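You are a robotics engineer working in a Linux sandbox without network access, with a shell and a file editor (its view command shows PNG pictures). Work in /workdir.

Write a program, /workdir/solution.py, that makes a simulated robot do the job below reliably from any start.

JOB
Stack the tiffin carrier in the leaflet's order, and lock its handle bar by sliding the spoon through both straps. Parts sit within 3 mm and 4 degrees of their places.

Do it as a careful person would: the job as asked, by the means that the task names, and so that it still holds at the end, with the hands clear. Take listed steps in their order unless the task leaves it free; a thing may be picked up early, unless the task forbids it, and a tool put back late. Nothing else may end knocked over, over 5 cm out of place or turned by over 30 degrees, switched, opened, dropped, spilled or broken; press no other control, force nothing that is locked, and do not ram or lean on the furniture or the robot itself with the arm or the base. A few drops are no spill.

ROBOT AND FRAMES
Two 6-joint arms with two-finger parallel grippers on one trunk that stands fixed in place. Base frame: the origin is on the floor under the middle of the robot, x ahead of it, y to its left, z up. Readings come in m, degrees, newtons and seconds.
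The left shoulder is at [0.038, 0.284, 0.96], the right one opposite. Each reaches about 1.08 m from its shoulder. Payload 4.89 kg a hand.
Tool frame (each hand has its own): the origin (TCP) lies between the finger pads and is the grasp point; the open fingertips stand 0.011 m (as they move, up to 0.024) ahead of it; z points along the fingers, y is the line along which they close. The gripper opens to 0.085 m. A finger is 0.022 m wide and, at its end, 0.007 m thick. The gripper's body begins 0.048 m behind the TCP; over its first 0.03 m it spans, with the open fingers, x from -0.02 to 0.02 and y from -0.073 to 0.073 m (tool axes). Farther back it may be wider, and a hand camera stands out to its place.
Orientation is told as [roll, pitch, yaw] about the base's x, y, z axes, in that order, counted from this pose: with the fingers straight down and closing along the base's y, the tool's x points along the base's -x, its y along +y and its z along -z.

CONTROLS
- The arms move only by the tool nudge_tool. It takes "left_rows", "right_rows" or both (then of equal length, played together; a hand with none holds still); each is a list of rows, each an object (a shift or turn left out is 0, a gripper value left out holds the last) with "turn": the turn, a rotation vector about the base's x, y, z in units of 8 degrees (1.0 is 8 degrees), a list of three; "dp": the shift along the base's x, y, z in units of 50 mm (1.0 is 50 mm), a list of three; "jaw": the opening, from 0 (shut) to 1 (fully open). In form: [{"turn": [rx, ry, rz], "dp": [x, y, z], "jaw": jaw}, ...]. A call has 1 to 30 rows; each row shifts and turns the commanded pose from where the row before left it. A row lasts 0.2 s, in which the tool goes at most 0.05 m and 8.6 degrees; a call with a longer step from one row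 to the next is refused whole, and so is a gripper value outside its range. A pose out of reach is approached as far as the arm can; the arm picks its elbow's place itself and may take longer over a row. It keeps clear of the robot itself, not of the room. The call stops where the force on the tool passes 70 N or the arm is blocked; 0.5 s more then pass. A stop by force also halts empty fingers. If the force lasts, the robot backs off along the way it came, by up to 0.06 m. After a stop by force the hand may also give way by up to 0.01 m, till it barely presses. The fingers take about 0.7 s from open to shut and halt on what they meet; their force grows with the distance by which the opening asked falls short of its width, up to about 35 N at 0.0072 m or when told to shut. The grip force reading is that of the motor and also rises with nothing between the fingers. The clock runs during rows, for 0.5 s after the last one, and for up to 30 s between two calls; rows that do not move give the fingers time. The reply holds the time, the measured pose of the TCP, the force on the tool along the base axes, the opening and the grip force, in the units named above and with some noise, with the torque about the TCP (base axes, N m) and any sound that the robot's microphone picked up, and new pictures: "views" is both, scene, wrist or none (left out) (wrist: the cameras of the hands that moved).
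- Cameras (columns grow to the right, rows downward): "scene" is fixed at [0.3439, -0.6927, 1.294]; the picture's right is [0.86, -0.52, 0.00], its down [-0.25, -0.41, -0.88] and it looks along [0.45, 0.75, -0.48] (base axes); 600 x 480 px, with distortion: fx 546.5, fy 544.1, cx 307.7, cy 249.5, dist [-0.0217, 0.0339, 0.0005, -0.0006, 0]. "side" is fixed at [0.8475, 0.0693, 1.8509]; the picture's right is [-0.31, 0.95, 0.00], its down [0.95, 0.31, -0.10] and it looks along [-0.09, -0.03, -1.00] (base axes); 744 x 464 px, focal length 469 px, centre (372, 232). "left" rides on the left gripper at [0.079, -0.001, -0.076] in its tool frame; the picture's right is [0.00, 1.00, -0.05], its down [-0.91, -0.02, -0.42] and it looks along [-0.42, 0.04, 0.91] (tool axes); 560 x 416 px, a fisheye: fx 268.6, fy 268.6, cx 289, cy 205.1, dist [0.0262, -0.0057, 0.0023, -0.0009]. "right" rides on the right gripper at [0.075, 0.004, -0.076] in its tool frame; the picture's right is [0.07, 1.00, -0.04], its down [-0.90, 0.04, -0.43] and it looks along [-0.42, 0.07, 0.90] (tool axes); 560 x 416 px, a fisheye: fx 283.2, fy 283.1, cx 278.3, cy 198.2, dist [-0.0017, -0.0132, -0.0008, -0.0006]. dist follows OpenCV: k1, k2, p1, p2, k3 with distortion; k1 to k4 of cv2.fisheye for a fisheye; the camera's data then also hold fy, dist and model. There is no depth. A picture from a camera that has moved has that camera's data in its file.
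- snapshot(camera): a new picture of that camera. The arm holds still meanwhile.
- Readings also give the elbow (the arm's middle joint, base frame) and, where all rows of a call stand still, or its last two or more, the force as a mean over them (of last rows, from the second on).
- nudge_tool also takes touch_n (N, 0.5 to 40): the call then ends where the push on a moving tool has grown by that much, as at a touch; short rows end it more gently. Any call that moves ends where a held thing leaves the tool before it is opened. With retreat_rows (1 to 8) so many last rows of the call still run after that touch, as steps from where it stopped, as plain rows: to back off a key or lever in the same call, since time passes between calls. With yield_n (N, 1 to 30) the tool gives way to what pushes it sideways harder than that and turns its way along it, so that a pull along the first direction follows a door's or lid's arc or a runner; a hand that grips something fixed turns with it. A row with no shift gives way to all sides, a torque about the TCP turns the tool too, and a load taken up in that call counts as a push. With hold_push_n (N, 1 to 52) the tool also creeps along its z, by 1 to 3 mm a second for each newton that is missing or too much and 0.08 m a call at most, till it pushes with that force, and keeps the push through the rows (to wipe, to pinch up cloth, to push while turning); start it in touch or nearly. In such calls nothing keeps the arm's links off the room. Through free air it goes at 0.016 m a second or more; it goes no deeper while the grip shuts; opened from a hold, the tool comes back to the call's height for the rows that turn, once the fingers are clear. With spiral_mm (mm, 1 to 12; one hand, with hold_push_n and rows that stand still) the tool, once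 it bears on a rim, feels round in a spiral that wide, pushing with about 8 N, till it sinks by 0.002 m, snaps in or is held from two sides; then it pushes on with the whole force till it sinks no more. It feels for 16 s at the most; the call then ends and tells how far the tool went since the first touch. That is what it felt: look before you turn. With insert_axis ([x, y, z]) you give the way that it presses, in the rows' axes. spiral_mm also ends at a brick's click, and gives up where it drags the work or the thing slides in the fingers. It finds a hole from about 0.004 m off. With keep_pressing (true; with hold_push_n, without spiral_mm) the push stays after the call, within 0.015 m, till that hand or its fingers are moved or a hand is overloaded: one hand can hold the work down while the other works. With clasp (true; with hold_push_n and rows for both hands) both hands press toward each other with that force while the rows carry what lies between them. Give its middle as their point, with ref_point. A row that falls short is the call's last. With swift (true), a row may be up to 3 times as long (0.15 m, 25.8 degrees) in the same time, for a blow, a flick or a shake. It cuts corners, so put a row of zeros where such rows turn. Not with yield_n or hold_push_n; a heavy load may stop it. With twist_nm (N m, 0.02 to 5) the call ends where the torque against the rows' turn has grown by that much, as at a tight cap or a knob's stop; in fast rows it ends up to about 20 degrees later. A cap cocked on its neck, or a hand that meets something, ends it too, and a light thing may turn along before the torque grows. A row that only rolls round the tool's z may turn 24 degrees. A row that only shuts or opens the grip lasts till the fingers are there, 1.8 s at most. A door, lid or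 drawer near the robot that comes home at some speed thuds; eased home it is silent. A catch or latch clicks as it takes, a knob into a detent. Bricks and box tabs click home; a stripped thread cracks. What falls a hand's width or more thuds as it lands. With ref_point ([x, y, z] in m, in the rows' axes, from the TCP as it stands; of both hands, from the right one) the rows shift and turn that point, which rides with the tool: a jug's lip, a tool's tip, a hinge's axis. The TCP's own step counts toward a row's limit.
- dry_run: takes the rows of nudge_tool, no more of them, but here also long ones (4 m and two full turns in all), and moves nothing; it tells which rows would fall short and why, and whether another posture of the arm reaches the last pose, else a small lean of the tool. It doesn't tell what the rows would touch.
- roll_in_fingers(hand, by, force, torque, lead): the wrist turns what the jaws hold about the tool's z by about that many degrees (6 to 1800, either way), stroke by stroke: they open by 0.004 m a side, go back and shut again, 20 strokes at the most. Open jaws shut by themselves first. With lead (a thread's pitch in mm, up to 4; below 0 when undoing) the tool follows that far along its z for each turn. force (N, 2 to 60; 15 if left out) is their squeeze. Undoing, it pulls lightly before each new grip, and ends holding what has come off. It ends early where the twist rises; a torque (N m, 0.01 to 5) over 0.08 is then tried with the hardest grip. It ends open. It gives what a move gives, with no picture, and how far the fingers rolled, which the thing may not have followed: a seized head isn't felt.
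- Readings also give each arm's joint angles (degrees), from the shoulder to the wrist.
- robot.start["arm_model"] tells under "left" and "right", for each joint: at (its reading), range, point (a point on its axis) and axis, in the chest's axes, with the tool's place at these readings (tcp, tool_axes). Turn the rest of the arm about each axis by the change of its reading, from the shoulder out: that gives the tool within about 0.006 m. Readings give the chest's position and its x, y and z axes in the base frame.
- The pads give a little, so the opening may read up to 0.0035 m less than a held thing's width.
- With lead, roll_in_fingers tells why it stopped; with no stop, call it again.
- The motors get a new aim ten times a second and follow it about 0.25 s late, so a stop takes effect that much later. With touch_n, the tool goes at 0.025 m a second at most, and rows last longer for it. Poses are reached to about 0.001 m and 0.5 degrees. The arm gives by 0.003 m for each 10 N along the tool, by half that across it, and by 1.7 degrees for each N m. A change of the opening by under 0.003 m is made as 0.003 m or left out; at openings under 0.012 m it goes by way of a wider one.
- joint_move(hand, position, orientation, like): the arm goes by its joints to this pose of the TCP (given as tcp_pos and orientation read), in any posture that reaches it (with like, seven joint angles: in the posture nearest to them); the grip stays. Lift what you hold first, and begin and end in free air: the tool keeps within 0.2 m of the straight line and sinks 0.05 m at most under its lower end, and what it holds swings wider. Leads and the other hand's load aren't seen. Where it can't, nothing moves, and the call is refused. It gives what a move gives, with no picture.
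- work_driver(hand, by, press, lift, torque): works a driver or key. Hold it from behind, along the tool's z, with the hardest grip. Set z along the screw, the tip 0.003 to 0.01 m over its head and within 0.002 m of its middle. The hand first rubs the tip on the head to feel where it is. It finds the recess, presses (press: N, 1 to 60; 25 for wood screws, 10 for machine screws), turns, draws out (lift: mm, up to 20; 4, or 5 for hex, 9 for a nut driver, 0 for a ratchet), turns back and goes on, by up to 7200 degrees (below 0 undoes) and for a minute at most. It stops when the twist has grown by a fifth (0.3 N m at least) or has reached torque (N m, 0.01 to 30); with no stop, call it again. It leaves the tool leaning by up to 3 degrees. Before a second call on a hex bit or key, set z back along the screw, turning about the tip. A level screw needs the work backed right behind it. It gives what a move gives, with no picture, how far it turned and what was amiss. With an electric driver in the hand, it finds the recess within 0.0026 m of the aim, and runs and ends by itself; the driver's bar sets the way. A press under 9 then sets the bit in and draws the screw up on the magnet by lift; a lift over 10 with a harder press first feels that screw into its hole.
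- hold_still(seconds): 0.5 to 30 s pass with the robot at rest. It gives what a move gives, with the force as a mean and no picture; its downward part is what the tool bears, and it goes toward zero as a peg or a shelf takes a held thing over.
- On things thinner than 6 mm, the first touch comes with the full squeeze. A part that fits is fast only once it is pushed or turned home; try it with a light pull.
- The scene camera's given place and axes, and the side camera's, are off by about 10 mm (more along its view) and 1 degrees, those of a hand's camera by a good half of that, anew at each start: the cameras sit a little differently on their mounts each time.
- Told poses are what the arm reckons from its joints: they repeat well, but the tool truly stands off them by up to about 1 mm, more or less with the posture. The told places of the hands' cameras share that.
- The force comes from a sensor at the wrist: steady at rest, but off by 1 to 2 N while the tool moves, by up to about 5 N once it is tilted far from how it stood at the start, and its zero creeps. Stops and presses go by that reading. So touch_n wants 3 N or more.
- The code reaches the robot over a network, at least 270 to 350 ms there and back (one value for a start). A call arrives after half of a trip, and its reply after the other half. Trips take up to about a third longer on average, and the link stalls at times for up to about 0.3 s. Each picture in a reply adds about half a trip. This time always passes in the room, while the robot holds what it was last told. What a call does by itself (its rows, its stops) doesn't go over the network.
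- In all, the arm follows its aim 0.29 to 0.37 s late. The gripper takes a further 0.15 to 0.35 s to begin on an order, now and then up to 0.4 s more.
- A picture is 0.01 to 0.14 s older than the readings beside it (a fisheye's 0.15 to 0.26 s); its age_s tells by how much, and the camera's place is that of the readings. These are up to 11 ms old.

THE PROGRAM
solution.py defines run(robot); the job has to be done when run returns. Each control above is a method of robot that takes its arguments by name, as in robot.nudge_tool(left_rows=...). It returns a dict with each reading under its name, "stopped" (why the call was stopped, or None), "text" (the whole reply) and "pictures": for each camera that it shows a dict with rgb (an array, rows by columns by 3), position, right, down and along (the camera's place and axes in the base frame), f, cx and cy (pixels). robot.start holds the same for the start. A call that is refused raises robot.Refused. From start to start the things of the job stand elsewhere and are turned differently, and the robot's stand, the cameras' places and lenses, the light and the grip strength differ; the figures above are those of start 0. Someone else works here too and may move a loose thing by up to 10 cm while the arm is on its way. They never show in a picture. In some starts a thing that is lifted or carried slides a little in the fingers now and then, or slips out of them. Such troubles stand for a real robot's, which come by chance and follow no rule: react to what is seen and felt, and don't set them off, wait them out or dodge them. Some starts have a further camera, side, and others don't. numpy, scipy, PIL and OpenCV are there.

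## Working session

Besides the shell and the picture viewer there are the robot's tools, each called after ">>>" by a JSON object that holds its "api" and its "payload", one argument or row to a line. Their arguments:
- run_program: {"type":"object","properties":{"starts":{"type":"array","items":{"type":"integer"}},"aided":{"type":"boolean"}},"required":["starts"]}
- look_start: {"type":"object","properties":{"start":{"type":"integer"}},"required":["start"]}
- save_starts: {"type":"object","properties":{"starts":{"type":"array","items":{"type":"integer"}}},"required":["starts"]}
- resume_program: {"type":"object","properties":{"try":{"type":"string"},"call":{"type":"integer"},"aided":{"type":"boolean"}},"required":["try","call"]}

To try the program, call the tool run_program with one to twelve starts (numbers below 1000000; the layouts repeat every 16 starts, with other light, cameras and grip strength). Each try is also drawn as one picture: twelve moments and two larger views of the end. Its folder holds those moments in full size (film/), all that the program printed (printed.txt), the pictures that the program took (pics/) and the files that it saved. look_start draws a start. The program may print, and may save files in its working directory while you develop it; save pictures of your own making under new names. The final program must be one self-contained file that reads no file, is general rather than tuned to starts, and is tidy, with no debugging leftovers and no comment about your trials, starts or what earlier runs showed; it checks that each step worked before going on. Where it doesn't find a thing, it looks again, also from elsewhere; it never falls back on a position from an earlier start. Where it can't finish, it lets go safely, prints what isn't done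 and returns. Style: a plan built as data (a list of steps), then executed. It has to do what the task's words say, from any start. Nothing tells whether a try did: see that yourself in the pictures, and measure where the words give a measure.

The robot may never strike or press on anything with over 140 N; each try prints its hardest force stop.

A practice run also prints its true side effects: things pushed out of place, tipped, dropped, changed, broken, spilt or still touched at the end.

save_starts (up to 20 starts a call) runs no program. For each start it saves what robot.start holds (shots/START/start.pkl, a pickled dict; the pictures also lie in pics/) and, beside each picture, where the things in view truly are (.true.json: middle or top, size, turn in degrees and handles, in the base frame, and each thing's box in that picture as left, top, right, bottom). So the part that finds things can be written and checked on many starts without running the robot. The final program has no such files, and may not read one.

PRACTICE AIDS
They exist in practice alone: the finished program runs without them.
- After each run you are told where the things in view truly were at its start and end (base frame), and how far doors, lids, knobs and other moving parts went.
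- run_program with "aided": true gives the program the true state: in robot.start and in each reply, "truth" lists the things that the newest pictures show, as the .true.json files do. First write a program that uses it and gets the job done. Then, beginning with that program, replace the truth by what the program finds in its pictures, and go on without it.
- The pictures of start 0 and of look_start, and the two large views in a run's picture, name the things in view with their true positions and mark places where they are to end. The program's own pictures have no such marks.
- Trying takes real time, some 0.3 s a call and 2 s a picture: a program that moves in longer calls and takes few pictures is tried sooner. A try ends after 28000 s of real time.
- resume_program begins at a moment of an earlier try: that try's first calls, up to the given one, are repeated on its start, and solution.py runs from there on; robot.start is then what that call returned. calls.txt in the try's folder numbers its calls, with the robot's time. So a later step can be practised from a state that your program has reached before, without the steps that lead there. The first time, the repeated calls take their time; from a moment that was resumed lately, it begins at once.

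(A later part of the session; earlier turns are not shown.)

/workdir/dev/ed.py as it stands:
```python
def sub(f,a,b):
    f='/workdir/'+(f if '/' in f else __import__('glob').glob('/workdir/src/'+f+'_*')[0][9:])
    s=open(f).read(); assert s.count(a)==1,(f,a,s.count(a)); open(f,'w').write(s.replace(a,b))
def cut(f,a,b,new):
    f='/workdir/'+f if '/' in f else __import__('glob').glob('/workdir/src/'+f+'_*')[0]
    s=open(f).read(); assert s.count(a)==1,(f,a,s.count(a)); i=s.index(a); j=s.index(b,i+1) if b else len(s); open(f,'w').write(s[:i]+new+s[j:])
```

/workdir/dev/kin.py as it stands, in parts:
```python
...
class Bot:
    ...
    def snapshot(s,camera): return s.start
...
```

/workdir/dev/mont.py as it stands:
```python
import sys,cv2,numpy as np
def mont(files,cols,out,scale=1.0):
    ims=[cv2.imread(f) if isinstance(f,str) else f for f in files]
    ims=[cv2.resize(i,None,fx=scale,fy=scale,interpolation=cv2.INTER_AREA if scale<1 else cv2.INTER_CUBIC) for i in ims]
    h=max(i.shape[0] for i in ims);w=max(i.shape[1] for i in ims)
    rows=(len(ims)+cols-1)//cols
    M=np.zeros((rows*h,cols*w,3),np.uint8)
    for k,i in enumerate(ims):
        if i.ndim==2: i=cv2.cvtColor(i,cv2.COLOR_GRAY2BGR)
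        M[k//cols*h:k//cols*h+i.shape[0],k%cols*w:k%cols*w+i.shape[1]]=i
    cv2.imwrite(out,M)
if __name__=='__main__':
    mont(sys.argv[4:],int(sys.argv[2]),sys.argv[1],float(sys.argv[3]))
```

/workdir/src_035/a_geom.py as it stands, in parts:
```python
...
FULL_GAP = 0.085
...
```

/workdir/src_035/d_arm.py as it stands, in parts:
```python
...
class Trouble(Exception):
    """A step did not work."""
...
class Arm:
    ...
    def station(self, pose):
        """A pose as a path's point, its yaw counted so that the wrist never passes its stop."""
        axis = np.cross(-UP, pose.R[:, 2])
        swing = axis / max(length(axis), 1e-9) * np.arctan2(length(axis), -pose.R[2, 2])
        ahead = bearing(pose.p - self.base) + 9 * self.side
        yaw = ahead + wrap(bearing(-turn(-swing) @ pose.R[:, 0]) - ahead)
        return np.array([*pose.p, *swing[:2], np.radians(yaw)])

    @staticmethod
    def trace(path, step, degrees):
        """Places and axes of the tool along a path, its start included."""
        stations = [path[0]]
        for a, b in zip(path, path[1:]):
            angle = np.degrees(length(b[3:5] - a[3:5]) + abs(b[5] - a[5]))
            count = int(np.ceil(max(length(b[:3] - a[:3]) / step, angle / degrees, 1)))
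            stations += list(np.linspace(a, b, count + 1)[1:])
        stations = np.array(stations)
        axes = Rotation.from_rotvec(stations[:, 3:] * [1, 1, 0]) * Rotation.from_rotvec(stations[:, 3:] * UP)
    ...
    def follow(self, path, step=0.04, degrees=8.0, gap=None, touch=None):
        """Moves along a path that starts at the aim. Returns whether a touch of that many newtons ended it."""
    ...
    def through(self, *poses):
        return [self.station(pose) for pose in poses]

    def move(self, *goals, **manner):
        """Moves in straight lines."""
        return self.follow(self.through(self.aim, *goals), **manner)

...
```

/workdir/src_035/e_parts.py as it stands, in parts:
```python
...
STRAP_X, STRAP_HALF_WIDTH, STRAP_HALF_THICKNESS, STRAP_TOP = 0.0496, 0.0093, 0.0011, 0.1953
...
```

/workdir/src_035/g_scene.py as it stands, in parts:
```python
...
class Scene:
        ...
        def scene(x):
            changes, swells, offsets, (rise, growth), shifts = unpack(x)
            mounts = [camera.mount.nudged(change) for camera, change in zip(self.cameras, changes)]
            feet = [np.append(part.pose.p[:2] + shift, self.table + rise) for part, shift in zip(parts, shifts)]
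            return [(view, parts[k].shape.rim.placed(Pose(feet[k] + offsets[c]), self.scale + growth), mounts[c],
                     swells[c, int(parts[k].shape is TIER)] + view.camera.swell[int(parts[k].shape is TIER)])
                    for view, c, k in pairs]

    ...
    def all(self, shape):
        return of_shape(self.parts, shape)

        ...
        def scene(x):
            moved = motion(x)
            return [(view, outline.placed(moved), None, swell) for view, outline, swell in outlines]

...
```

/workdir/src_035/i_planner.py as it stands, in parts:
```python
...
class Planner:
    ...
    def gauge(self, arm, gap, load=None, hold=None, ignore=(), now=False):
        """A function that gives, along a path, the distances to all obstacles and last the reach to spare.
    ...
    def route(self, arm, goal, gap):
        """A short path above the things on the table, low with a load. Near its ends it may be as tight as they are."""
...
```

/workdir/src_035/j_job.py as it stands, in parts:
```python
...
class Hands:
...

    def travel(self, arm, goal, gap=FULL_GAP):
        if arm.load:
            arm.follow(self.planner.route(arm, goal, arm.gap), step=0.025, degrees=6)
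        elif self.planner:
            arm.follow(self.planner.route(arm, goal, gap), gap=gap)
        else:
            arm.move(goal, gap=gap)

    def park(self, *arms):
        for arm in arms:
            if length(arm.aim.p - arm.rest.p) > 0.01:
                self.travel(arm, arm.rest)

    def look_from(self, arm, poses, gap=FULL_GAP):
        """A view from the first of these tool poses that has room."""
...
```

```bash
cd /workdir && cat dev/trace.py dev/tr.py; sed -n 60,110p runs/035_start2000/calls.txt | tr '\n' ';'; ls runs/035_start2000/pics | head -80 | tr '\n' ' '; wc -l runs/035_start2000/calls.txt
```

```text
# ================= development tracing (never part of the final file)
import pickle, sys, time, traceback
Pose.tilt = property(lambda self: float(np.degrees(np.arccos(np.clip(self.R[2, 2], -1, 1)))))
_run = run
FORCE_FLIP = 0
def run(robot):
    F = open('log.txt', 'w'); D = dict(pics=[], fits=[], start=dict(robot.start)); now = [0]
    def say(*a): print('%5.0f' % now[0], *a, file=F, flush=True)
    def mm(v, k=1000): return '[' + ' '.join('%.1f' % (x * k) for x in v) + ']'
    def caller(n=2): return sys._getframe(n).f_code.co_name
    def true_of(part, truth):
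        k = part.shape.name.split()[-1]
        c = part.pose(UP * (part.shape.height * part.scale / 2 if part.shape is not SPOON else -0.002))
        ts = [t for t in truth or [] if t['name'].split()[-1] == k]
        if not ts: return 'no truth'
        t = min(ts, key=lambda t: length(c - t['centre']))
        return 'err %s yaw %.1f tilt %.1f/%s' % (mm(c - t['centre']), wrap(part.pose.yaw - t['yaw'], part.shape.period) if part.shape.period else 0, part.pose.tilt, t['tilt'])
    def look(self):
        r = self.robot.snapshot(camera=self.hand); p = r['pictures'][self.hand]
        v = View(p, self.camera, self.gap); v.truth = r.get('truth'); v.n = len(D['pics'])
        D['pics'].append((caller(), self.hand, self.gap, dict(p, rgb=cv2.imencode('.png', p['rgb'])[1]), v.truth))
        return v
    Arm.look = look
    _match = Scene.match
    def match(self, parts, views, spread, pivot=None, **k):
        m, s = _match(self, parts, views, spread, pivot, **k)
        p = parts[0]; q = Part(p.shape, m * p.pose, p.scale)
        D['fits'].append(dict(who=caller(), parts=[self.parts.index(p) if p in self.parts else -1 for p in parts], views=[v.n for v in views], tools=[(v.tool.p, v.tool.R) for v in views], spread=spread, pivot=pivot and (pivot.p, pivot.R), k=k,
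                              state=[(p.shape.name, p.pose.p, p.pose.R) for p in self.parts], motion=(m.p, m.R), support=s))
        D['cal'] = dict(table=self.table, scale=self.scale, cams=[(c.mount.p, c.mount.R, c.swell) for c in self.cameras])
        say('  fit%d' % (len(D['fits']) - 1), caller(), p.shape.name.split()[-1], [v.n for v in views], 'sup %.2f' % s, 'moved', mm(q.pose.p - p.pose.p), mm(turn_vector(m.R), 57.3), true_of(q, sum([v.truth or [] for v in views], [])))
        return m, s
    Scene.match = match
    _play = Arm.play
    def play(self, rows, **o):
        try: return _play(self, rows, **o)
        finally:
            r = self.reading; now[0] = r['time']
            extra = [l for l in r['text'].split('\n') if 'sound' in l or 'heard' in l]
            if any('leant' in k for k in r): say('  LEANT', caller(3), [(k, r[k]) for k in r if 'leant' in k or 'hardest' in k])
            if extra or r['stopped'] and 'as much as was asked' not in r['stopped']: say('  STOP', self.hand, r['stopped'], extra, r[self.hand + '_wrist_force'])
    Arm.play = play
    def traced(cls, name, after):
        f = getattr(cls, name)
        def g(self, *a, **k):
            if after is None: say(name, *[getattr(x, 'name', None) or getattr(x, 'label', None) or getattr(x, 'hand', None) or ('lean%d' % x.lean if isinstance(x, Grip) else '') for x in a])
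            try: r = f(self, *a, **k)
            except Trouble as e:
                if after is None: say('  TROUBLE', name, e)
                raise
            if after and after(self, r, *a): say('  ' + name, after(self, r, *a))
            return r
        setattr(cls, name, g); return f, g
    traced(Arm, 'settle', lambda s, r, g, *a: length(s.pose.p - g.p) > 0.0005 and mm(s.pose.p - g.p))
    traced(Arm, 'lower', lambda s, r, g, *a: '%s %s F %s' % (bool(s.reading['stopped']), mm(s.pose.p - g.p), s.reading[s.hand + '_wrist_force']))
    traced(Arm, 'move', lambda s, r, *a: D.setdefault('moves', []).append((caller(3), s.hand, now[0], a[-1].p, s.pose.p)) or r and caller(3) != 'lower' and 'TOUCH ' + mm(s.pose.p - a[-1].p))
    traced(Arm, 'open_to', lambda s, r, g: g == 0 and '%.1f %s' % (s.gap * 1000, s.reading[s.hand + '_wrist_force']))
    traced(Job, 'is_seated', lambda s, r, p, *a: '%s %s' % (r, mm(p.pose.p - s.seat(p).p)))
    traced(Job, 'measure_spoon', lambda s, r: '%.1f' % (r * 1000))
    traced(Job, 'watch', lambda s, r, h: '%s F %s spoon %s' % (r[1], s.other(h).reading[s.other(h).hand + '_wrist_force'], true_of(s.spoon, r[0].truth)))
    _fi = Fit.__init__; AG = []
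    def fi(self, *a, **k):
        _fi(self, *a, **k)
        if a[0].__name__ == 'profile': AG.append(self.support)
    Fit.__init__ = fi
    _iud = Job.is_upside_down; forced = iter([True] * FORCE_FLIP + [False] * 99)
    def iud(self, arm):
        AG.clear(); r = _iud(self, arm)
        say('  upside', r, np.round(np.reshape(AG, (-1, 18)).max(1), 2), len(D['pics']) - 1, true_of(self.spoon, D['pics'][-1][4]))
        return r or next(forced)
    Job.is_upside_down = iud
    traced(Job, 'turn_over', None)
    traced(Planner, 'meeting', lambda s, r, *a: mm(r[0].p) + mm(r[0].R[:, 2], 1) + mm(r[0].R[:, 0], 1))
    for n in ('take', 'relocate', 'let_go', 'overview'): traced(Hands, n, None)
    swap = dict(traced(Job, n, None) for n in {s[1].__name__ for s in PLAN} | {'recover'})
    PLAN[:] = [(s[0], swap[s[1]], *s[2:]) for s in PLAN]
    try: _run(robot)
    except Exception: traceback.print_exc(file=F); print(traceback.format_exc()[-300:])
    finally:
        D['end'] = robot.snapshot(camera='scene').get('truth'); say('cpu %.0f' % time.process_time())
        pickle.dump(D, open('trace.pkl', 'wb')); F.close()
from load import *
class Trace:
    def __init__(s,run):
        s.D=D=pickle.load(open(glob.glob(f'/workdir/runs/{run}/trace.pkl')[0],'rb'))
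        s.A={h:Arm(Fake(D['start']),h) for h in HANDS}
        s.S=Scene([s.A[h].camera for h in HANDS])
        if 'cal' in D:
            s.S.table,s.S.scale=D['cal']['table'],D['cal']['scale']
            for c,(p,R,w) in zip(s.S.cameras,D['cal']['cams']): c.mount,c.swell=Pose(p,R),w
        s.fits=D['fits']
    def view(s,i):
        who,h,g,p,t=s.D['pics'][i]; v=View(dict(p,rgb=cv2.imdecode(p['rgb'],1)),s.A[h].camera,g); v.truth=t; v.who=who; v.hand=h; return v
    def fit(s,i,after=False):
        f=s.fits[i]; sh={k.name:k for k in NEEDED}
        s.S.parts=[Part(sh[n],Pose(p,R),s.S.scale) for n,p,R in f['state']]
        V=[s.view(k) for k in f['views']]
        for v,t in zip(V,f['tools']): v.tool=Pose(*t)
        P=[s.S.parts[k] for k in f['parts']]
        if after:
            for p in P: p.pose=Pose(*f['motion'])*p.pose
        return P,V,f
def terr(part,truth):
    k=part.shape.name.split()[-1]
    c=part.pose(UP*(part.shape.height*part.scale/2 if part.shape is not SPOON else -0.002))
    ts=[t for t in truth if t['name'].split()[-1]==k]
    if not ts: return np.full(4,np.nan)
    t=min(ts,key=lambda t:length(c-t['centre']))
    return np.append((c-t['centre'])*1000,wrap(part.pose.yaw-t['yaw'],part.shape.period) if part.shape.period else 0)
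if __name__=='__main__':
    # tr.py run 'pics' cols scale | tr.py run f 'fits' cols size
    T=Trace(sys.argv[1])
    if sys.argv[2]=='f':
        ims=[]
        for i in eval(sys.argv[3]):
            P,V,f=T.fit(i,True)
            for v in V:
                pts=[p.edges(v).placed(p.pose).points for p in P]; pts=[q[~T.S.hidden(v.eye.p,q)] for q in pts]
                ims.append(draw(v,pts,zoom=int(sys.argv[5]),pad=25))
        n=int(sys.argv[5])+1; mont([cv2.copyMakeBorder(i,0,n-i.shape[0],0,n-i.shape[1],0) for i in ims],int(sys.argv[4]),'/workdir/dev/m1.png',1.0)
    else: mont([np.ascontiguousarray(T.view(i).rgb[::-1,::-1,::-1].astype(np.uint8)) for i in eval(sys.argv[2])],int(sys.argv[3]),'/workdir/dev/m1.png',float(sys.argv[4]))
60 147.6 s nudge_tool;61 147.9 s snapshot;62 151.9 s nudge_tool;63 152.2 s snapshot;64 157.4 s nudge_tool;65 157.7 s snapshot;66 161.7 s nudge_tool;67 162.0 s snapshot;68 165.2 s nudge_tool;69 167.3 s nudge_tool;70 167.7 s snapshot;71 171.3 s nudge_tool;72 171.7 s snapshot;73 175.6 s nudge_tool;74 175.9 s snapshot;75 179.9 s nudge_tool;76 180.2 s snapshot;77 185.4 s nudge_tool;78 185.7 s snapshot;79 189.7 s nudge_tool;80 190.0 s snapshot;81 193.2 s nudge_tool;82 197.8 s nudge_tool;83 198.2 s snapshot;84 200.5 s nudge_tool;85 200.9 s snapshot;86 210.8 s nudge_tool;87 211.1 s snapshot;88 212.7 s nudge_tool;89 216.7 s nudge_tool;90 218.5 s nudge_tool;91 220.1 s nudge_tool;92 222.6 s nudge_tool;93 225.1 s nudge_tool;94 226.7 s nudge_tool;95 228.7 s nudge_tool;96 229.0 s snapshot;97 231.4 s nudge_tool;98 231.8 s snapshot;99 235.9 s nudge_tool;100 236.2 s snapshot;101 237.8 s nudge_tool;102 241.2 s nudge_tool;103 242.9 s nudge_tool;104 245.5 s nudge_tool;105 245.8 s snapshot;106 249.8 s nudge_tool;107 250.1 s snapshot;108 252.1 s nudge_tool;109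 253.5 s nudge_tool;110 254.9 s nudge_tool;000_left.json 000_left.png 000_right.json 000_right.png 000_scene.json 000_scene.png 000_side.json 000_side.png 001_left.json 001_left.png 002_right.json 002_right.png 007_left.json 007_left.png 010_left.json 010_left.png 012_left.json 012_left.png 015_left.json 015_left.png 018_left.json 018_left.png 020_left.json 020_left.png 024_right.json 024_right.png 027_right.json 027_right.png 029_right.json 029_right.png 032_right.json 032_right.png 035_right.json 035_right.png 037_right.json 037_right.png 042_left.json 042_left.png 045_left.json 045_left.png 049_right.json 049_right.png 052_right.json 052_right.png 056_left.json 056_left.png 068_left.json 068_left.png 071_left.json 071_left.png 076_left.json 076_left.png 078_left.json 078_left.png 081_left.json 081_left.png 083_left.json 083_left.png 086_left.json 086_left.png 088_left.json 088_left.png 092_right.json 092_right.png 094_right.json 094_right.png 096_right.json 096_right.png 099_right.json 099_right.png 101_right.json 101_right.png 104_right.json 104_right.png 107_left.json 107_left.png 110_left.json 110_left.png 112_left.json 112_left.png 442 runs/035_start2000/calls.txt
```

```bash
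cd /workdir && ls runs/035_start2000/film; python - <<'E'
import cv2, numpy as np, json
d='runs/035_start2000/pics/'
ims=[]
for n in ['056_left','068_left','071_left','076_left','081_left','083_left']:
    im=cv2.imread(d+n+'.png')[::-1,::-1].copy(); cv2.putText(im,n,(5,20),0,0.6,(0,255,255),2); ims.append(im)
    j=json.load(open(d+n+'.json')); print(n,j.get('position'),j.get('along'))
cv2.imwrite('dev/m1.png',np.vstack([np.hstack(ims[:3]),np.hstack(ims[3:])]))
E
```

```text
00_0s.png
01_39s.png
02_87s.png
03_128s.png
04_190s.png
05_263s.png
06_331s.png
07_460s.png
08_643s.png
09_797s.png
10_944s.png
11_1059s.png
056_left [0.6983, 0.1529, 1.0652] [-0.0379, -0.4087, -0.9119]
068_left [0.6734, 0.0188, 1.0588] [0.4027, -0.0287, -0.9148]
071_left [0.6486, 0.0679, 1.0791] [0.4043, -0.027, -0.9142]
076_left [0.5709, 0.4244, 1.135] [0.4068, -0.0178, -0.9133]
081_left [0.7097, 0.3645, 1.1161] [0.0361, -0.019, -0.9992]
083_left [0.746, 0.2384, 1.1162] [0.0436, -0.3993, -0.9158]
```

View /workdir/dev/m1.png

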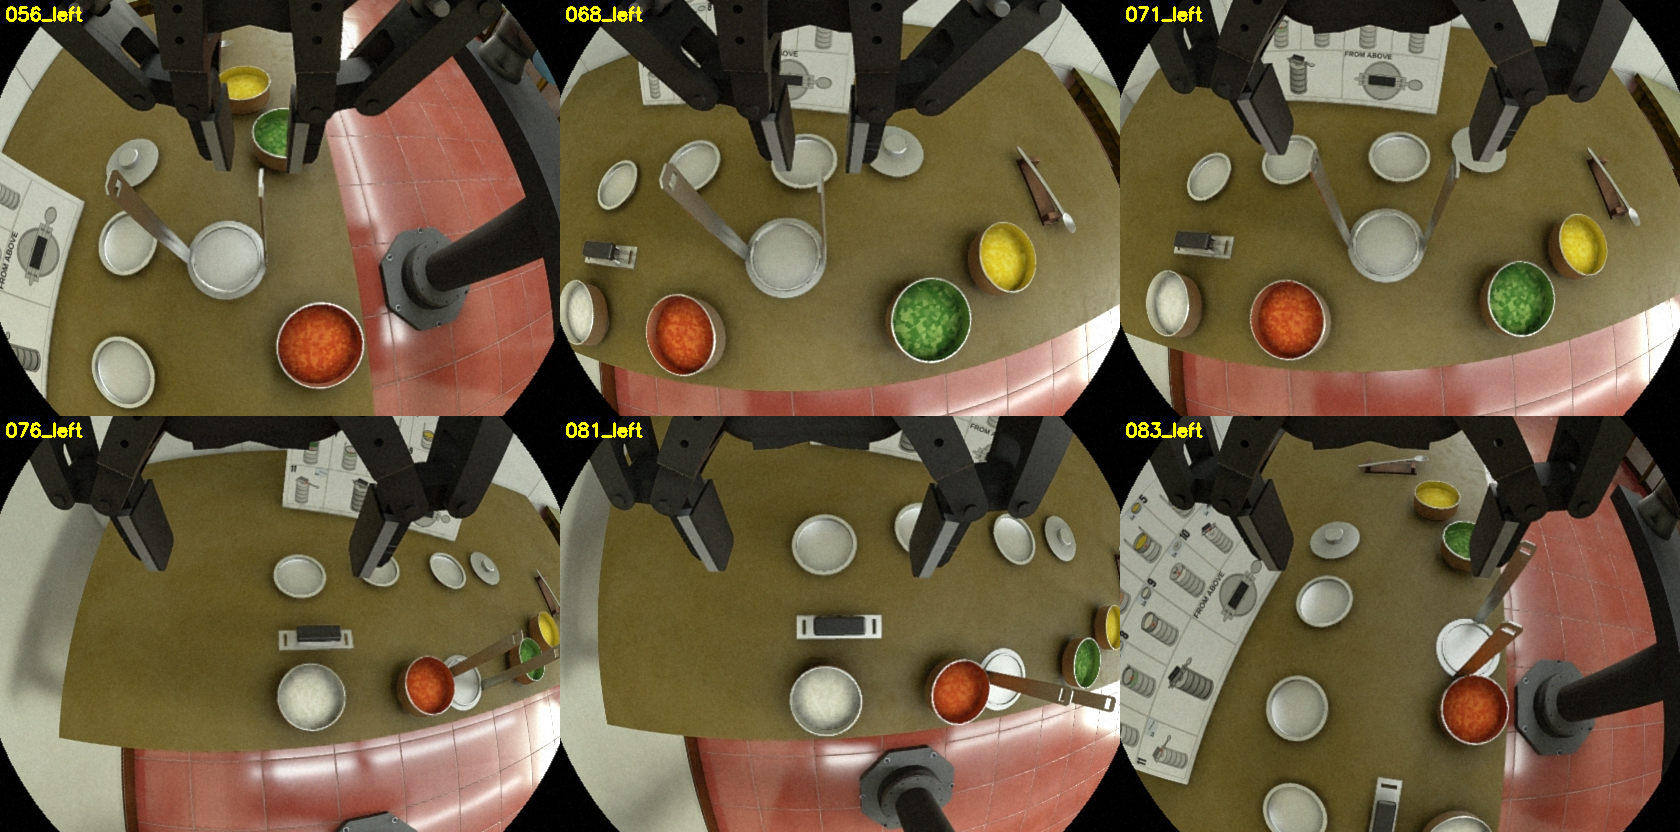

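```bash
cd /workdir && cat > solution.py <<'E'
def run(robot):
    print(robot.start["text"][:1500])
    r = robot.snapshot(camera="left")
    r = robot.snapshot(camera="scene")
    for t in r.get("truth") or []:
        if "frame" in t["name"] or "tomato" in t["name"] or "curd" in t["name"]:
            print(t["name"], t["centre"], t.get("yaw"), t.get("tilt"))
E
```

```text
(no output)
```

>>> {"api": "resume_program", "payload": {
  "try": "035_start2000",
  "call": 54,
  "aided": true
}}

```text
start 2000: the program ran to its end; ended at 135 s after 2 calls; force stops 1, the hardest at 96 N; side effects: tiffin frame is still touched; picture: runs/036_start2000/film.png
truly, at the start (base frame, m): tiffin carrier frame middle [0.748, 0.074, 0.842], turned 179.0 degrees; tomato rice tier middle [0.641, 0.178, 0.766], turned -81.0 degrees; divider plate middle [0.877, 0.23, 0.75], turned -90.0 degrees; lemon rice tier middle [0.741, -0.207, 0.766], turned -96.0 degrees; divider plate middle [0.844, 0.38, 0.75], turned -149.0 degrees; green beans tier middle [0.673, -0.095, 0.766], turned -20.0 degrees; divider plate middle [0.887, 0.057, 0.75], turned 178.0 degrees; curd rice tier middle [0.628, 0.368, 0.766], turned 33.0 degrees; tiffin carrier lid middle [0.913, -0.072, 0.756], turned 101.0 degrees; handle bar middle [0.726, 0.354, 0.762], turned 93.0 degrees; locking spoon middle [0.857, -0.336, 0.767], turned -153.0 degrees; wooden spoon rest middle [0.864, -0.335, 0.755], turned -171.0 degrees
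truly, at the end (base frame, m): tiffin carrier frame middle [0.66, 0.058, 0.842], turned -104.0 degrees; tomato rice tier middle [0.641, 0.178, 0.766], turned -81.0 degrees; divider plate middle [0.877, 0.23, 0.75], turned -90.0 degrees; lemon rice tier middle [0.741, -0.207, 0.766], turned -96.0 degrees; divider plate middle [0.844, 0.38, 0.75], turned -149.0 degrees; green beans tier middle [0.673, -0.095, 0.766], turned -20.0 degrees; divider plate middle [0.887, 0.057, 0.75], turned 178.0 degrees; curd rice tier middle [0.628, 0.368, 0.766], turned 33.0 degrees; tiffin carrier lid middle [0.913, -0.072, 0.756], turned 101.0 degrees; handle bar middle [0.726, 0.354, 0.762], turned 93.0 degrees; locking spoon middle [0.857, -0.336, 0.767], turned -153.0 degrees
time: 134.3
left_tcp_pos: [0.6633, 0.1123, 0.9182]
left_orientation: [-0.6, -1.6, -18.5]
left_wrist_force: [0.4, 0.5, 4.9]
left_wrist_torque: [-0.63, 0.14, 0.05]
left_finger_gap: 0.0351
left_gripper_force: 62.5
left_joint angles: [15.4, 29.0, 0.0, 87.5, 118.0, 89.3, -3.2]
left_elbow: [0.2568, 0.359, 1.3319]
right_tcp_pos: [0.4794, -0.3606, 1.0798]
right_orientation: [0.2, 0.2, 0.1]
right_wrist_force: [-0.9, -0.1, 0.7]
right_wrist_torque: [0.02, -0.16, 0.01]
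right_finger_gap: 0.0853
right_gripper_force: 0.2
right_joint angles: [-10.4, -11.6, 0.0, 109.5, 97.6, 89.9, -10.5]
right_elbow: [-0.023, -0.398, 1.376]
left joints allow a turn about the tool's z of: [170.0, -170.0]
chest position: [-0.0001, -0.0001, 0.96]
chest axes: [[1.0, 0.0, 0.0001], [0.0, 1.0, 0.0001], [-0.0001, -0.0001, 1.0]]
stops so far: 1, the hardest at 96 N
stopped in row 6 (left hand): the force on the tool passed its limit at 96 N (the readings are from after the stop); the commanded pose is now the measured one
tiffin carrier frame [0.66, 0.058, 0.842] -104.0 0
tomato rice tier [0.641, 0.178, 0.766] -81.0 0
curd rice tier [0.628, 0.368, 0.766] 33.0 0
```

>>> {"api": "resume_program", "payload": {
  "try": "035_start2000",
  "call": 53,
  "aided": true
}}

```text
start 2000: the program ran to its end; ended at 132 s after 2 calls; force stops 0; side effects: none; picture: runs/037_start2000/film.png
truly, at the start (base frame, m): tiffin carrier frame middle [0.748, 0.074, 0.842], turned 179.0 degrees; tomato rice tier middle [0.641, 0.178, 0.766], turned -81.0 degrees; divider plate middle [0.877, 0.23, 0.75], turned -90.0 degrees; lemon rice tier middle [0.741, -0.207, 0.766], turned -96.0 degrees; divider plate middle [0.844, 0.38, 0.75], turned -149.0 degrees; green beans tier middle [0.673, -0.095, 0.766], turned -20.0 degrees; divider plate middle [0.887, 0.057, 0.75], turned 178.0 degrees; curd rice tier middle [0.628, 0.368, 0.766], turned 33.0 degrees; tiffin carrier lid middle [0.913, -0.072, 0.756], turned 101.0 degrees; handle bar middle [0.726, 0.354, 0.762], turned 93.0 degrees; locking spoon middle [0.857, -0.336, 0.767], turned -153.0 degrees; wooden spoon rest middle [0.864, -0.335, 0.755], turned -171.0 degrees
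truly, at the end (base frame, m): tiffin carrier frame middle [0.75, 0.07, 0.842], turned -90.0 degrees; tomato rice tier middle [0.641, 0.178, 0.766], turned -81.0 degrees; divider plate middle [0.877, 0.23, 0.75], turned -90.0 degrees; lemon rice tier middle [0.741, -0.207, 0.766], turned -96.0 degrees; divider plate middle [0.844, 0.38, 0.75], turned -149.0 degrees; green beans tier middle [0.673, -0.095, 0.766], turned -20.0 degrees; divider plate middle [0.887, 0.057, 0.75], turned 178.0 degrees; curd rice tier middle [0.628, 0.368, 0.766], turned 33.0 degrees; tiffin carrier lid middle [0.913, -0.072, 0.756], turned 101.0 degrees; handle bar middle [0.726, 0.354, 0.762], turned 93.0 degrees; locking spoon middle [0.857, -0.336, 0.767], turned -153.0 degrees; tiffin carrier leaflet middle [1.106, 0.194, 0.878], turned -97.0 degrees
taken
tiffin carrier frame [0.75, 0.07, 0.842] -90.0 0
tomato rice tier [0.641, 0.178, 0.766] -81.0 0
curd rice tier [0.628, 0.368, 0.766] 33.0 0
```

```bash
cd /workdir && awk '$2>625 && $2<690' runs/035_start2000/calls.txt | tr '\n' ';'
```

```text
272 626.3 s nudge_tool;273 627.5 s nudge_tool;274 629.4 s nudge_tool;275 632.9 s nudge_tool;276 633.3 s snapshot;277 638.1 s nudge_tool;278 638.5 s snapshot;279 640.1 s nudge_tool;280 643.5 s nudge_tool;281 645.2 s nudge_tool;282 647.8 s nudge_tool;283 648.2 s snapshot;284 654.3 s nudge_tool;285 655.8 s nudge_tool;286 657.8 s nudge_tool;287 660.8 s nudge_tool;288 663.0 s nudge_tool;289 663.3 s snapshot;290 666.8 s nudge_tool;291 667.2 s snapshot;292 671.1 s nudge_tool;293 671.5 s snapshot;294 675.4 s nudge_tool;295 675.7 s snapshot;296 680.9 s nudge_tool;297 681.2 s snapshot;298 685.1 s nudge_tool;299 685.5 s snapshot;300 689.0 s nudge_tool;
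```

>>> {"api": "resume_program", "payload": {
  "try": "035_start2000",
  "call": 284,
  "aided": true
}}

```text
start 2000: the program ran to its end; ended at 659 s after 2 calls; force stops 1, the hardest at 96 N; side effects: tier curd rice is still touched; picture: runs/038_start2000/film.png
truly, at the start (base frame, m): tiffin carrier frame middle [0.748, 0.074, 0.842], turned 179.0 degrees; tomato rice tier middle [0.641, 0.178, 0.766], turned -81.0 degrees; divider plate middle [0.877, 0.23, 0.75], turned -90.0 degrees; lemon rice tier middle [0.741, -0.207, 0.766], turned -96.0 degrees; divider plate middle [0.844, 0.38, 0.75], turned -149.0 degrees; green beans tier middle [0.673, -0.095, 0.766], turned -20.0 degrees; divider plate middle [0.887, 0.057, 0.75], turned 178.0 degrees; curd rice tier middle [0.628, 0.368, 0.766], turned 33.0 degrees; tiffin carrier lid middle [0.913, -0.072, 0.756], turned 101.0 degrees; handle bar middle [0.726, 0.354, 0.762], turned 93.0 degrees; locking spoon middle [0.857, -0.336, 0.767], turned -153.0 degrees; wooden spoon rest middle [0.864, -0.335, 0.755], turned -171.0 degrees
truly, at the end (base frame, m): tiffin carrier frame middle [0.749, 0.05, 0.842], turned -90.0 degrees; tomato rice tier middle [0.749, 0.049, 0.769], turned -142.0 degrees; divider plate middle [0.75, 0.05, 0.788], turned -120.0 degrees; lemon rice tier middle [0.746, -0.19, 0.766], turned -96.0 degrees; divider plate middle [0.751, 0.05, 0.825], turned 152.0 degrees; green beans tier middle [0.751, 0.051, 0.807], turned 41.0 degrees; divider plate middle [0.886, 0.057, 0.75], turned 179.0 degrees; curd rice tier middle [0.664, 0.052, 0.901], turned -28.0 degrees; tiffin carrier lid middle [0.913, -0.072, 0.756], turned 101.0 degrees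; handle bar middle [0.726, 0.354, 0.762], turned 93.0 degrees; locking spoon middle [0.857, -0.336, 0.767], turned -153.0 degrees
time: 657.8
left_tcp_pos: [0.6226, 0.0404, 0.9311]
left_orientation: [-0.2, -0.2, -74.9]
left_wrist_force: [0.1, 0.6, -1.3]
left_wrist_torque: [-0.1, 0.11, 0.01]
left_finger_gap: 0.0032
left_gripper_force: 82.2
left_joint angles: [22.5, 29.1, 0.0, 84.7, 113.7, 89.8, -52.3]
left_elbow: [0.2478, 0.334, 1.3309]
right_tcp_pos: [0.4803, -0.3595, 1.0835]
right_orientation: [-0.5, -0.1, -0.3]
right_wrist_force: [0.5, 0.4, -0.1]
right_wrist_torque: [-0.01, 0.05, -0.01]
right_finger_gap: 0.0853
right_gripper_force: 0.2
right_joint angles: [-9.9, -11.7, 0.0, 109.1, 97.7, 90.4, -9.6]
right_elbow: [-0.023, -0.398, 1.376]
left joints allow a turn about the tool's z of: [120.0, -220.0]
chest position: [-0.0, 0.0001, 0.96]
chest axes: [[1.0, -0.0001, 0.0], [0.0001, 1.0, -0.0001], [0.0, 0.0001, 1.0]]
stops so far: 1, the hardest at 96 N
tiffin carrier frame [0.749, 0.05, 0.842] -90.0 0
tomato rice tier [0.749, 0.049, 0.769] -142.0 0
curd rice tier [0.664, 0.052, 0.901] -28.0 0
```

```bash
cd /workdir && cat src_035/*.py > solution.py && cat dev/ed.py dev/k.sh; sed -n 1,80p dev/kin.py; grep -h "measure_spoon" runs/03[234]_start*/log.txt | grep fit | awk '{$1="";$2="";$3="";print}' | tail -30
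```

```text
def sub(f,a,b):
    f='/workdir/'+(f if '/' in f else __import__('glob').glob('/workdir/src/'+f+'_*')[0][9:])
    s=open(f).read(); assert s.count(a)==1,(f,a,s.count(a)); open(f,'w').write(s.replace(a,b))
def cut(f,a,b,new):
    f='/workdir/'+f if '/' in f else __import__('glob').glob('/workdir/src/'+f+'_*')[0]
    s=open(f).read(); assert s.count(a)==1,(f,a,s.count(a)); i=s.index(a); j=s.index(b,i+1) if b else len(s); open(f,'w').write(s[:i]+new+s[j:])
cd /workdir/dev; export OMP_NUM_THREADS=1 OPENBLAS_NUM_THREADS=1; (timeout 570 python kin.py 'range(0,8)' $1 > /tmp/k1 2>&1 &  timeout 570 python kin.py 'range(8,16)' $1 > /tmp/k2 2>&1; wait); cut -c1-250 /tmp/k1 /tmp/k2
"kinematic dry test of the planner: perception replaced by truth"
from load import *
import time,os
VERB=os.environ.get('V')
class Bot:
    class Refused(Exception): pass
    def __init__(s,start):
        s.start=start; s.r=dict(start); s.t=0; s.calls=0
        s.P={h:Pose(start[h+'_tcp_pos'],Rotation.from_euler('xyz',start[h+'_orientation'],degrees=True).as_matrix()@FINGERS_DOWN) for h in HANDS}
    def snapshot(s,camera): return s.start
    def nudge_tool(s,**k):
        h='left' if 'left_rows' in k else 'right'; s.r=dict(s.r,stopped=None); a=s.job.arms[HANDS.index(h)]; s.t+=0.85; s.calls+=1
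        for r in k[h+'_rows']:
            s.t+=0.2
            s.P[h]=s.P[h].nudged(np.r_[np.array(r.get('dp',[0,0,0]))*.05,np.radians(r.get('turn',[0,0,0]))*8])
            if 'jaw' in r: s.r[h+'_finger_gap']=max(r['jaw']*.085,s.w)
            sp=a.body(s.P[h].p[None],s.P[h].R[None],np.zeros((0,4)))[2][0]
            if sp<-0.003: s.ev.append('REACH%.3f'%sp)
        s.r[h+'_tcp_pos']=s.P[h].p; s.r[h+'_orientation']=Rotation.from_matrix(s.P[h].R@FINGERS_DOWN).as_euler('xyz',degrees=True)
        return s.r
KIND={'tier':TIER,'plate':DIVIDER,'lid':LID,'frame':FRAME,'bar':BAR,'spoon':SPOON}
def trial(n,jitter=None):
    d=pickle.load(open(sorted(glob.glob(f'/workdir/runs/*_start{n}/data.pkl'))[0],'rb')); T=d['truth']
    b=Bot(d['start']); b.w=0; b.ev=[]; J=b.job=Job(b); S=J.scene
    fr=[t for t in T if 'frame' in t['name']][0]; S.table=fr['foot_top_z'][0]; S.scale=fr['size'][2]/.1953
    for t in T:
        k=t['name'].split()[-1]
        if k in KIND: S.parts.append(Part(KIND[k],Pose([*t['centre'][:2],S.table+(0.0235 if k=='spoon' else 0)],about_z(t['yaw'] if KIND[k].period else 0)),S.scale)); S.parts[-1].label=t['name']
        if k=='leaflet':
            L=Leaflet.__new__(Leaflet); L.scale=t['size'][0]/.421; L.pose=Pose([*t['centre'][:2],S.table],about_z(t['yaw']))*Pose([0,-t['size'][1]/2,0],turn([np.radians(60.4),0,0]))
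    J.tiers=sorted(S.all(TIER),key=lambda p:'tlgc'.index(p.label[0]))
    J.planner=Planner(J.arms,S,L)
    if jitter is not None:
        g=np.random.default_rng(jitter*100+n); g.shuffle(J.tiers)
        G=Pose([0.8+g.normal()*0.015,g.normal()*0.04,0],about_z(g.normal()*3))*Pose([-0.8,0,0]) if jitter>3 else Pose()
        for p in S.parts+[L]: p.pose=G*p.pose
        for p in S.parts*2:
            old=p.pose; p.pose=Pose(old.p+flat(g.normal(size=3))*0.025,about_z(g.uniform(0,360) if p.shape.period else 0))
            if J.planner.crowding(p,[p.pose.p],p.pose.R,0.008).any() or not 0.63<p.pose.p[0]<(0.93 if p.shape is FRAME else 0.97): p.pose=old
        J.planner=Planner(J.arms,S,L)
    S.match=lambda *a,**k:(Pose(),1.0)
    class FV: tool=Pose(); camera=None
    outs=iter([0.033,0.033,0.015]); ms=J.measure_spoon
    J.measure_spoon=lambda:(ms(),next(outs))[1]
    for a in J.arms: a.look=lambda:FV(); a.lower=(lambda a:lambda g,*x,**k:0.0*a.move(g))(a)
    flips=iter([True]*int(os.environ.get('FLIP',0))+[False]*9); iud=J.is_upside_down
    sys.modules['load'].Fit=lambda *a:type('F',(),dict(support=0))
    J.is_upside_down=lambda a:(iud(a),next(flips))[1]
    meet=J.planner.meeting
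    def mt(g,t):
        r=meet(g,t); b.ev.append('MEET %s %s'%((r[0].p-UP*S.table).round(2),str(r[0].R[:,2].round(2))+str(r[0].R[:,0].round(1)))); b.w=0.0085; return r
    J.planner.meeting=mt
    route=J.planner.route
    def rt(arm,goal,gap):
        r=route(arm,goal,gap)
        if arm.load and VERB: print(arm.load.label[:6],*['(%d %d %d|%d)'%(*np.round((Pose(*(y[0] for y in arm.trace([x],1,1)))(arm.hold.p)-UP*S.table)*100),np.degrees(x[5])) for x in r[:1]+r[1::2]])
        return r
    J.planner.route=rt
    take=J.take
    def tk(part,arm,grip,spin):
        b.w=grip.width if not grip.tight else 0; b.ev.append('%s%s%s'%(part.shape.name[0],arm.hand[0].upper(),grip.lean or '')+('e' if part.shape is FRAME and grip.width>0.01 else '')); take(part,arm,grip,spin); b.w=0
    J.take=tk
    lift=J.lift
    def lf(arm): b.ev[-1]+='^'; lift(arm)
    J.lift=lf
    t0=time.time(); J.park(*J.arms)
    for name,f,*a in PLAN[1:]:
        try:
            for _ in range(9):
                try: f(J,*a); break
                except Trouble as e:
                    if 'upside' not in str(e): raise
                    b.w=0; J.park(*J.arms)
        except Trouble as e: b.ev.append('FAIL %s: %s'%(name,e)); break
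    print(n-32,J.frame.pose.p[:2],' '.join(b.ev),'| %d calls %.0f s cpu %.0f'%(b.calls,b.t,time.time()-t0),flush=True)
    return J
if __name__=='__main__':
    for j in eval(sys.argv[2]) if len(sys.argv)>2 else [None]:
        for n in eval(sys.argv[1]): trial(n+32,j)
   spoon [24] sup 0.80 moved [1.3 -4.1 0.0] [0.0 0.0 -0.8] err [1.5 -0.6 -1.3] yaw -0.9 tilt 0.0/2
   spoon [25] sup 0.72 moved [1.0 -4.1 0.0] [0.0 0.0 -0.4] err [1.0 -0.5 -1.3] yaw -0.8 tilt 0.0/2
   spoon [26] sup 0.71 moved [1.7 12.8 0.0] [0.0 0.0 -0.3] err [1.8 -1.7 -1.3] yaw -0.5 tilt 0.0/0
   spoon [27] sup 0.74 moved [1.7 14.4 0.0] [0.0 0.0 0.1] err [1.8 -2.0 -1.3] yaw -0.3 tilt 0.0/0
   spoon [110] sup 0.81 moved [2.1 -4.5 0.0] [0.0 0.0 -0.3] err [1.1 -0.8 -2.2] yaw -0.5 tilt 0.0/2
   spoon [111] sup 0.79 moved [1.8 -4.6 0.0] [0.0 0.0 -0.5] err [1.2 -1.3 -2.2] yaw -0.5 tilt 0.0/2
   spoon [112] sup 0.73 moved [-0.5 11.8 0.0] [0.0 0.0 0.1] err [1.8 -2.5 -1.2] yaw 0.2 tilt 0.0/0
   spoon [113] sup 0.75 moved [-1.0 13.6 0.0] [0.0 0.0 0.2] err [1.3 -1.8 -1.2] yaw 0.3 tilt 0.0/0
   spoon [80] sup 0.17 moved [-0.3 4.7 0.0] [0.0 0.0 -0.2] err [26.2 -95.7 180.4] yaw -49.2 tilt 0.0/180
   spoon [124] sup 0.87 moved [0.2 3.2 0.0] [0.0 0.0 0.4] err [0.9 -0.5 -2.0] yaw 0.9 tilt 0.0/2
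   spoon [125] sup 0.87 moved [0.2 3.2 0.0] [0.0 0.0 0.4] err [0.9 -0.4 -2.0] yaw 0.9 tilt 0.0/2
   spoon [126] sup 0.71 moved [-0.2 -13.6 0.0] [0.0 0.0 -0.5] err [0.6 0.6 -1.0] yaw 0.1 tilt 0.0/0
   spoon [127] sup 0.79 moved [1.5 4.8 0.0] [0.0 0.0 0.9] err [1.9 0.1 -0.8] yaw 0.7 tilt 0.0/2
   spoon [128] sup 0.77 moved [1.3 4.7 0.0] [0.0 0.0 0.6] err [1.5 -0.0 -0.8] yaw 0.6 tilt 0.0/2
   spoon [129] sup 0.69 moved [1.2 -14.5 0.0] [0.0 0.0 0.2] err [1.4 0.8 -0.8] yaw 0.2 tilt 0.0/0
   spoon [162] sup 0.78 moved [0.2 1.8 0.0] [0.0 0.0 -1.0] err [0.1 0.3 -1.3] yaw -0.3 tilt 0.0/0
   spoon [163] sup 0.80 moved [0.2 1.5 0.0] [0.0 0.0 -0.7] err [0.2 0.1 -1.3] yaw -0.2 tilt 0.0/0
   spoon [164] sup 0.71 moved [1.3 -15.3 0.0] [0.0 0.0 -0.8] err [0.4 0.0 -1.3] yaw -0.3 tilt 0.0/0
   spoon [126] sup 0.80 moved [-0.0 -3.7 0.0] [0.0 0.0 -0.4] err [0.2 0.4 -1.3] yaw -1.0 tilt 0.0/2
   spoon [127] sup 0.79 moved [-0.3 -3.7 0.0] [0.0 0.0 -0.3] err [0.2 0.5 -1.3] yaw -0.9 tilt 0.0/2
   spoon [128] sup 0.71 moved [0.3 14.9 0.0] [0.0 0.0 0.1] err [0.9 -1.0 -0.3] yaw -0.5 tilt 0.0/0
   spoon [114] sup 0.76 moved [-0.6 -3.2 0.0] [0.0 0.0 -1.1] err [-0.2 0.9 -1.8] yaw -0.3 tilt 0.0/2
   spoon [115] sup 0.68 moved [-1.0 -3.4 0.0] [0.0 0.0 -1.3] err [-0.4 0.7 -1.8] yaw -0.1 tilt 0.0/2
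   spoon [116] sup 0.68 moved [-0.8 14.8 0.0] [0.0 0.0 -0.9] err [0.7 -0.2 -1.8] yaw 0.0 tilt 0.0/0
   spoon [133] sup 0.71 moved [1.5 -5.1 0.0] [0.0 0.0 -0.7] err [0.4 1.5 -2.2] yaw -0.5 tilt 0.0/2
   spoon [134] sup 0.73 moved [1.7 -5.5 0.0] [0.0 0.0 -0.5] err [0.5 0.9 -2.2] yaw -0.4 tilt 0.0/2
   spoon [135] sup 0.71 moved [-1.1 13.3 0.0] [0.0 0.0 -0.6] err [0.7 -0.3 -1.2] yaw 0.6 tilt 0.0/0
```

```bash
cd /workdir/dev && cat > sp_end.py <<'E'
import pickle,glob,re,numpy as np
out=[]
for f in sorted(glob.glob('/workdir/runs/0[23]*_start*/trace.pkl'))[-70:]:
    log=open(f.replace('trace.pkl','log.txt')).read()
    m=re.findall(r'  measure_spoon (-?[\d.]+)',log)
    if not m or 'withdraw' not in log: continue
    D=pickle.load(open(f,'rb'))
    T=[t for t in D['pics'][-1][4] or []]
    g=lambda k:[t for t in T if t['name'].split()[-1]==k]
    if not g('spoon') or not g('frame'): continue
    s,fr=g('spoon')[0],g('frame')[0]
    d=np.subtract(s['centre'],fr['centre'])[:2]; y=np.radians(s['yaw']); a=d@[np.cos(y),np.sin(y)]
    sc=D['cal']['scale']
    print(f.split('/')[-2],m[-1],'true %.1f'%(abs(a)*1000/sc),'scale %.3f'%sc,len(m)); out.append((float(m[-1]),abs(a)*1000/sc))
o=np.array(out); o=o[abs(o[:,0]-15)<2]; print(o.mean(0),o.std(0),(o[:,1]-o[:,0]).std(),len(o))
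E
timeout 550 python sp_end.py | tail -50
```

```text
021_start164 15.2 true 14.0 scale 1.003 3
021_start167 15.1 true 14.7 scale 1.039 3
021_start174 16.1 true 17.0 scale 1.003 3
022_start208 16.0 true 15.0 scale 0.998 3
022_start209 15.1 true 14.9 scale 1.008 3
022_start210 16.2 true 14.2 scale 1.008 3
022_start212 15.6 true 14.0 scale 1.002 3
022_start213 15.5 true 15.2 scale 1.049 3
022_start214 16.0 true 15.9 scale 1.009 3
022_start216 15.6 true 13.7 scale 1.023 3
022_start217 16.3 true 16.1 scale 0.994 3
022_start218 15.5 true 14.4 scale 1.042 3
022_start219 16.2 true 15.7 scale 1.020 3
022_start221 15.8 true 16.2 scale 0.986 5
023_start224 16.1 true 14.0 scale 0.997 4
023_start225 14.5 true 13.9 scale 1.008 3
023_start226 16.1 true 14.8 scale 1.010 3
023_start227 15.9 true 16.8 scale 1.012 3
023_start228 15.0 true 14.9 scale 1.004 3
023_start229 14.9 true 14.3 scale 1.049 4
023_start230 15.7 true 14.9 scale 1.007 3
023_start231 15.7 true 14.6 scale 1.040 3
023_start232 16.1 true 14.7 scale 1.023 3
023_start235 14.7 true 13.7 scale 1.018 3
023_start239 15.5 true 15.4 scale 1.035 3
027_start243 14.5 true 15.8 scale 1.013 3
027_start247 15.5 true 15.4 scale 1.039 3
028_start256 16.2 true 15.1 scale 0.997 4
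028_start257 15.5 true 12.9 scale 1.007 3
028_start260 16.0 true 15.0 scale 1.003 3
028_start261 14.3 true 16.1 scale 1.055 3
028_start264 15.6 true 14.6 scale 1.024 3
028_start265 16.0 true 13.1 scale 0.994 4
028_start268 15.7 true 14.7 scale 1.022 3
028_start270 15.1 true 14.0 scale 1.000 3
028_start271 15.5 true 15.5 scale 1.034 3
029_start243 14.9 true 13.8 scale 1.011 3
030_start257 15.8 true 14.0 scale 1.007 3
030_start270 15.2 true 14.0 scale 1.000 3
030_start274 14.1 true 13.8 scale 1.013 3
030_start283 15.2 true 14.7 scale 1.018 3
032_start278 15.5 true 13.9 scale 1.007 4
033_start279 15.8 true 15.8 scale 1.039 4
033_start291 16.1 true 15.8 scale 1.011 3
033_start298 14.8 true 14.4 scale 1.043 3
033_start301 14.7 true 14.2 scale 0.986 3
034_start284 14.7 true 13.7 scale 1.024 3
034_start294 15.0 true 16.0 scale 1.004 3
034_start311 16.1 true 15.8 scale 1.036 3
[15.47758621 14.79359779] [0.54930775 0.90127261] 0.8845130977283058 58
```

```bash
cd /workdir/dev && python - <<'E'
from ed import *
cut('j','''    def travel(self, arm, goal, gap=FULL_GAP):''','''    def park(self''','''    def travel(self, arm, goal, gap=FULL_GAP):
        """An empty hand comes down among the things from above, feeling its way, since they may have been moved."""
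        if not self.planner:
            arm.move(goal, gap=gap)
        elif arm.load:
            arm.follow(self.planner.route(arm, goal, arm.gap), step=0.025, degrees=6)
        else:
            above = self.planner.above(arm, goal, gap)
            arm.follow(self.planner.route(arm, above, gap), gap=gap)
            if above is not goal and arm.move(goal, step=0.005, touch=12.0):
                arm.move(above, step=0.01)
                raise Trouble(f"the {arm.hand} hand met something on its way down")

''')
sub('i','''    @staticmethod
    def ease(''','''    def above(self, arm, goal, gap):
        """The highest pose, up to just over the straps, from which the tool can come straight down to a goal."""
        distances = self.gauge(arm, gap, now=True)
        wanted = np.minimum(distances(arm.through(goal))[0] - 0.0015, self.MARGIN)
        wanted[-1] = 0.003
        over_straps = self.scene.table + STRAP_TOP * self.scene.scale + 0.04
        poses = map(goal.at_height, np.arange(over_straps, goal.p[2] + 0.01, -0.02))
        return next((pose for pose in poses if (distances(arm.through(pose, goal)) >= wanted).all()), goal)

    @staticmethod
    def ease(''')
E
cat load.py | head -20; sh k.sh
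```

```text
import pickle,glob,sys
sys.path.insert(0,'/workdir/dev')
from mont import mont
for f in sorted(glob.glob('/workdir/src/*.py')): exec(compile(open(f).read(),f,'exec'))
Pose.tilt = property(lambda self: float(np.degrees(np.arccos(np.clip(self.R[2, 2], -1, 1)))))
def start_cams(s):
    d=pickle.load(open(f'/workdir/shots/{s}/start.pkl','rb'))
    return {h:Camera(d['pictures'][h],Pose(d[h+'_tcp_pos'],Rotation.from_euler('xyz',d[h+'_orientation'],degrees=True).as_matrix()@FINGERS_DOWN)) for h in HANDS}
def draw(view,curves,box=None,zoom=3,pad=12,flip=True):
    uvs=[view.project(np.asarray(c)) if np.asarray(c).shape[-1]==3 else np.asarray(c) for c in curves]
    if box is None:
        a=np.vstack(uvs); box=[max(0,int(a[:,0].min())-pad),max(0,int(a[:,1].min())-pad),min(560,int(a[:,0].max())+pad),min(416,int(a[:,1].max())+pad)]
    im=view.rgb[box[1]:box[3],box[0]:box[2],::-1].astype(np.uint8)
    if zoom>20: zoom=zoom/max(im.shape[:2])
    im=cv2.resize(im,None,fx=zoom,fy=zoom,interpolation=cv2.INTER_CUBIC)
    cols=[(0,255,0),(255,0,255),(255,255,0),(0,0,255),(0,255,255),(255,0,0)]
    for k,uv in enumerate(uvs):
        for q in uv: cv2.circle(im,(int(round(((q[0]-box[0]+.5)*zoom-.5)*8)),int(round(((q[1]-box[1]+.5)*zoom-.5)*8))),7,cols[k%6],-1,cv2.LINE_AA,3)
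    return np.ascontiguousarray(im[::-1,::-1]) if flip else im
np.set_printoptions(precision=3,suppress=True,linewidth=170)
0 [0.75 0.07] fL tL^ dL^ tR^ dL^ tR^ dL^ tL^ lR8^ hL^ sR^ | 194 calls 462 s cpu 21
1 [0.76 0.05] tL fL tR^ dR^ tL^ dL^ tL^ dL^ tR^ lR^ hL^ sR^ | 211 calls 490 s cpu 27
2 [0.74 0.09] fLe tR^ dL^ tL^ dR^ tL^ dL^ tR^ lR^ hL^ sR^ | 200 calls 469 s cpu 22
3 [0.717 0.094] tL^ dL^ tR^ dR^ tL^ dL^ tL^ lR8^ hL24^ sR^ | 189 calls 452 s cpu 22
4 [0.72 0.11] fL^ tR^ dL^ tL^ dL^ tL^ dR8^ tL^ lR^ hL^ sR^ | 202 calls 478 s cpu 24
5 [ 0.78 -0.04] fL8e tR^ dR^ tR^ dL^ tL^ dL^ tL^ lR^ hL^ sR^ | 200 calls 475 s cpu 20
6 [ 0.72 -0.1 ] fLe^ tR^ dR8 dR^ tL^ dL^ tR^ dL^ tL^ lR^ hL^ sR^ | 217 calls 507 s cpu 26
7 [ 0.724 -0.031] tL^ dL^ tL^ dR^ tR^ dL^ tR^ lR^ hL^ sR^ | 188 calls 450 s cpu 21
8 [0.75 0.07] tL fL tR^ dR^ tL^ dL^ tR^ dL^ tL^ lR16^ hL^ sR^ | 211 calls 498 s cpu 32
9 [0.79 0.01] fL tL^ dR^ tL^ dL^ tL^ dL^ tR^ lR^ hL^ sR^ | 195 calls 465 s cpu 26
10 [0.79 0.01] fL16 tR^ dR^ tL^ dL^ tL^ dL^ tR^ lR^ hL^ sR^ | 202 calls 479 s cpu 21
11 [0.8 0. ] fRe tR^ dL^ tL^ dR^ tL^ dL8^ tR^ lR^ hL^ sR^ | 202 calls 485 s cpu 24
12 [ 0.74 -0.09] fR tL^ dR^ tR^ dL^ tR^ dL^ tL^ lR^ hL^ sR^ | 201 calls 476 s cpu 25
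13 [0.78 0.03] fLe tL^ dL^ tR^ dR16 dR^ tL^ dL^ tR^ sR^ lR^ hL^ sR^ | 216 calls 505 s cpu 27
14 [0.76 0.05] fL tR^ dR8 dR^ tL^ dL^ tL^ dL^ tR^ lR^ hL^ sR^ | 213 calls 494 s cpu 24
15 [0.8 0. ] fRe tR^ dL8 dL^ tR^ dL^ tR^ dR^ tL^ lR^ hL^ sR^ | 216 calls 503 s cpu 20
```

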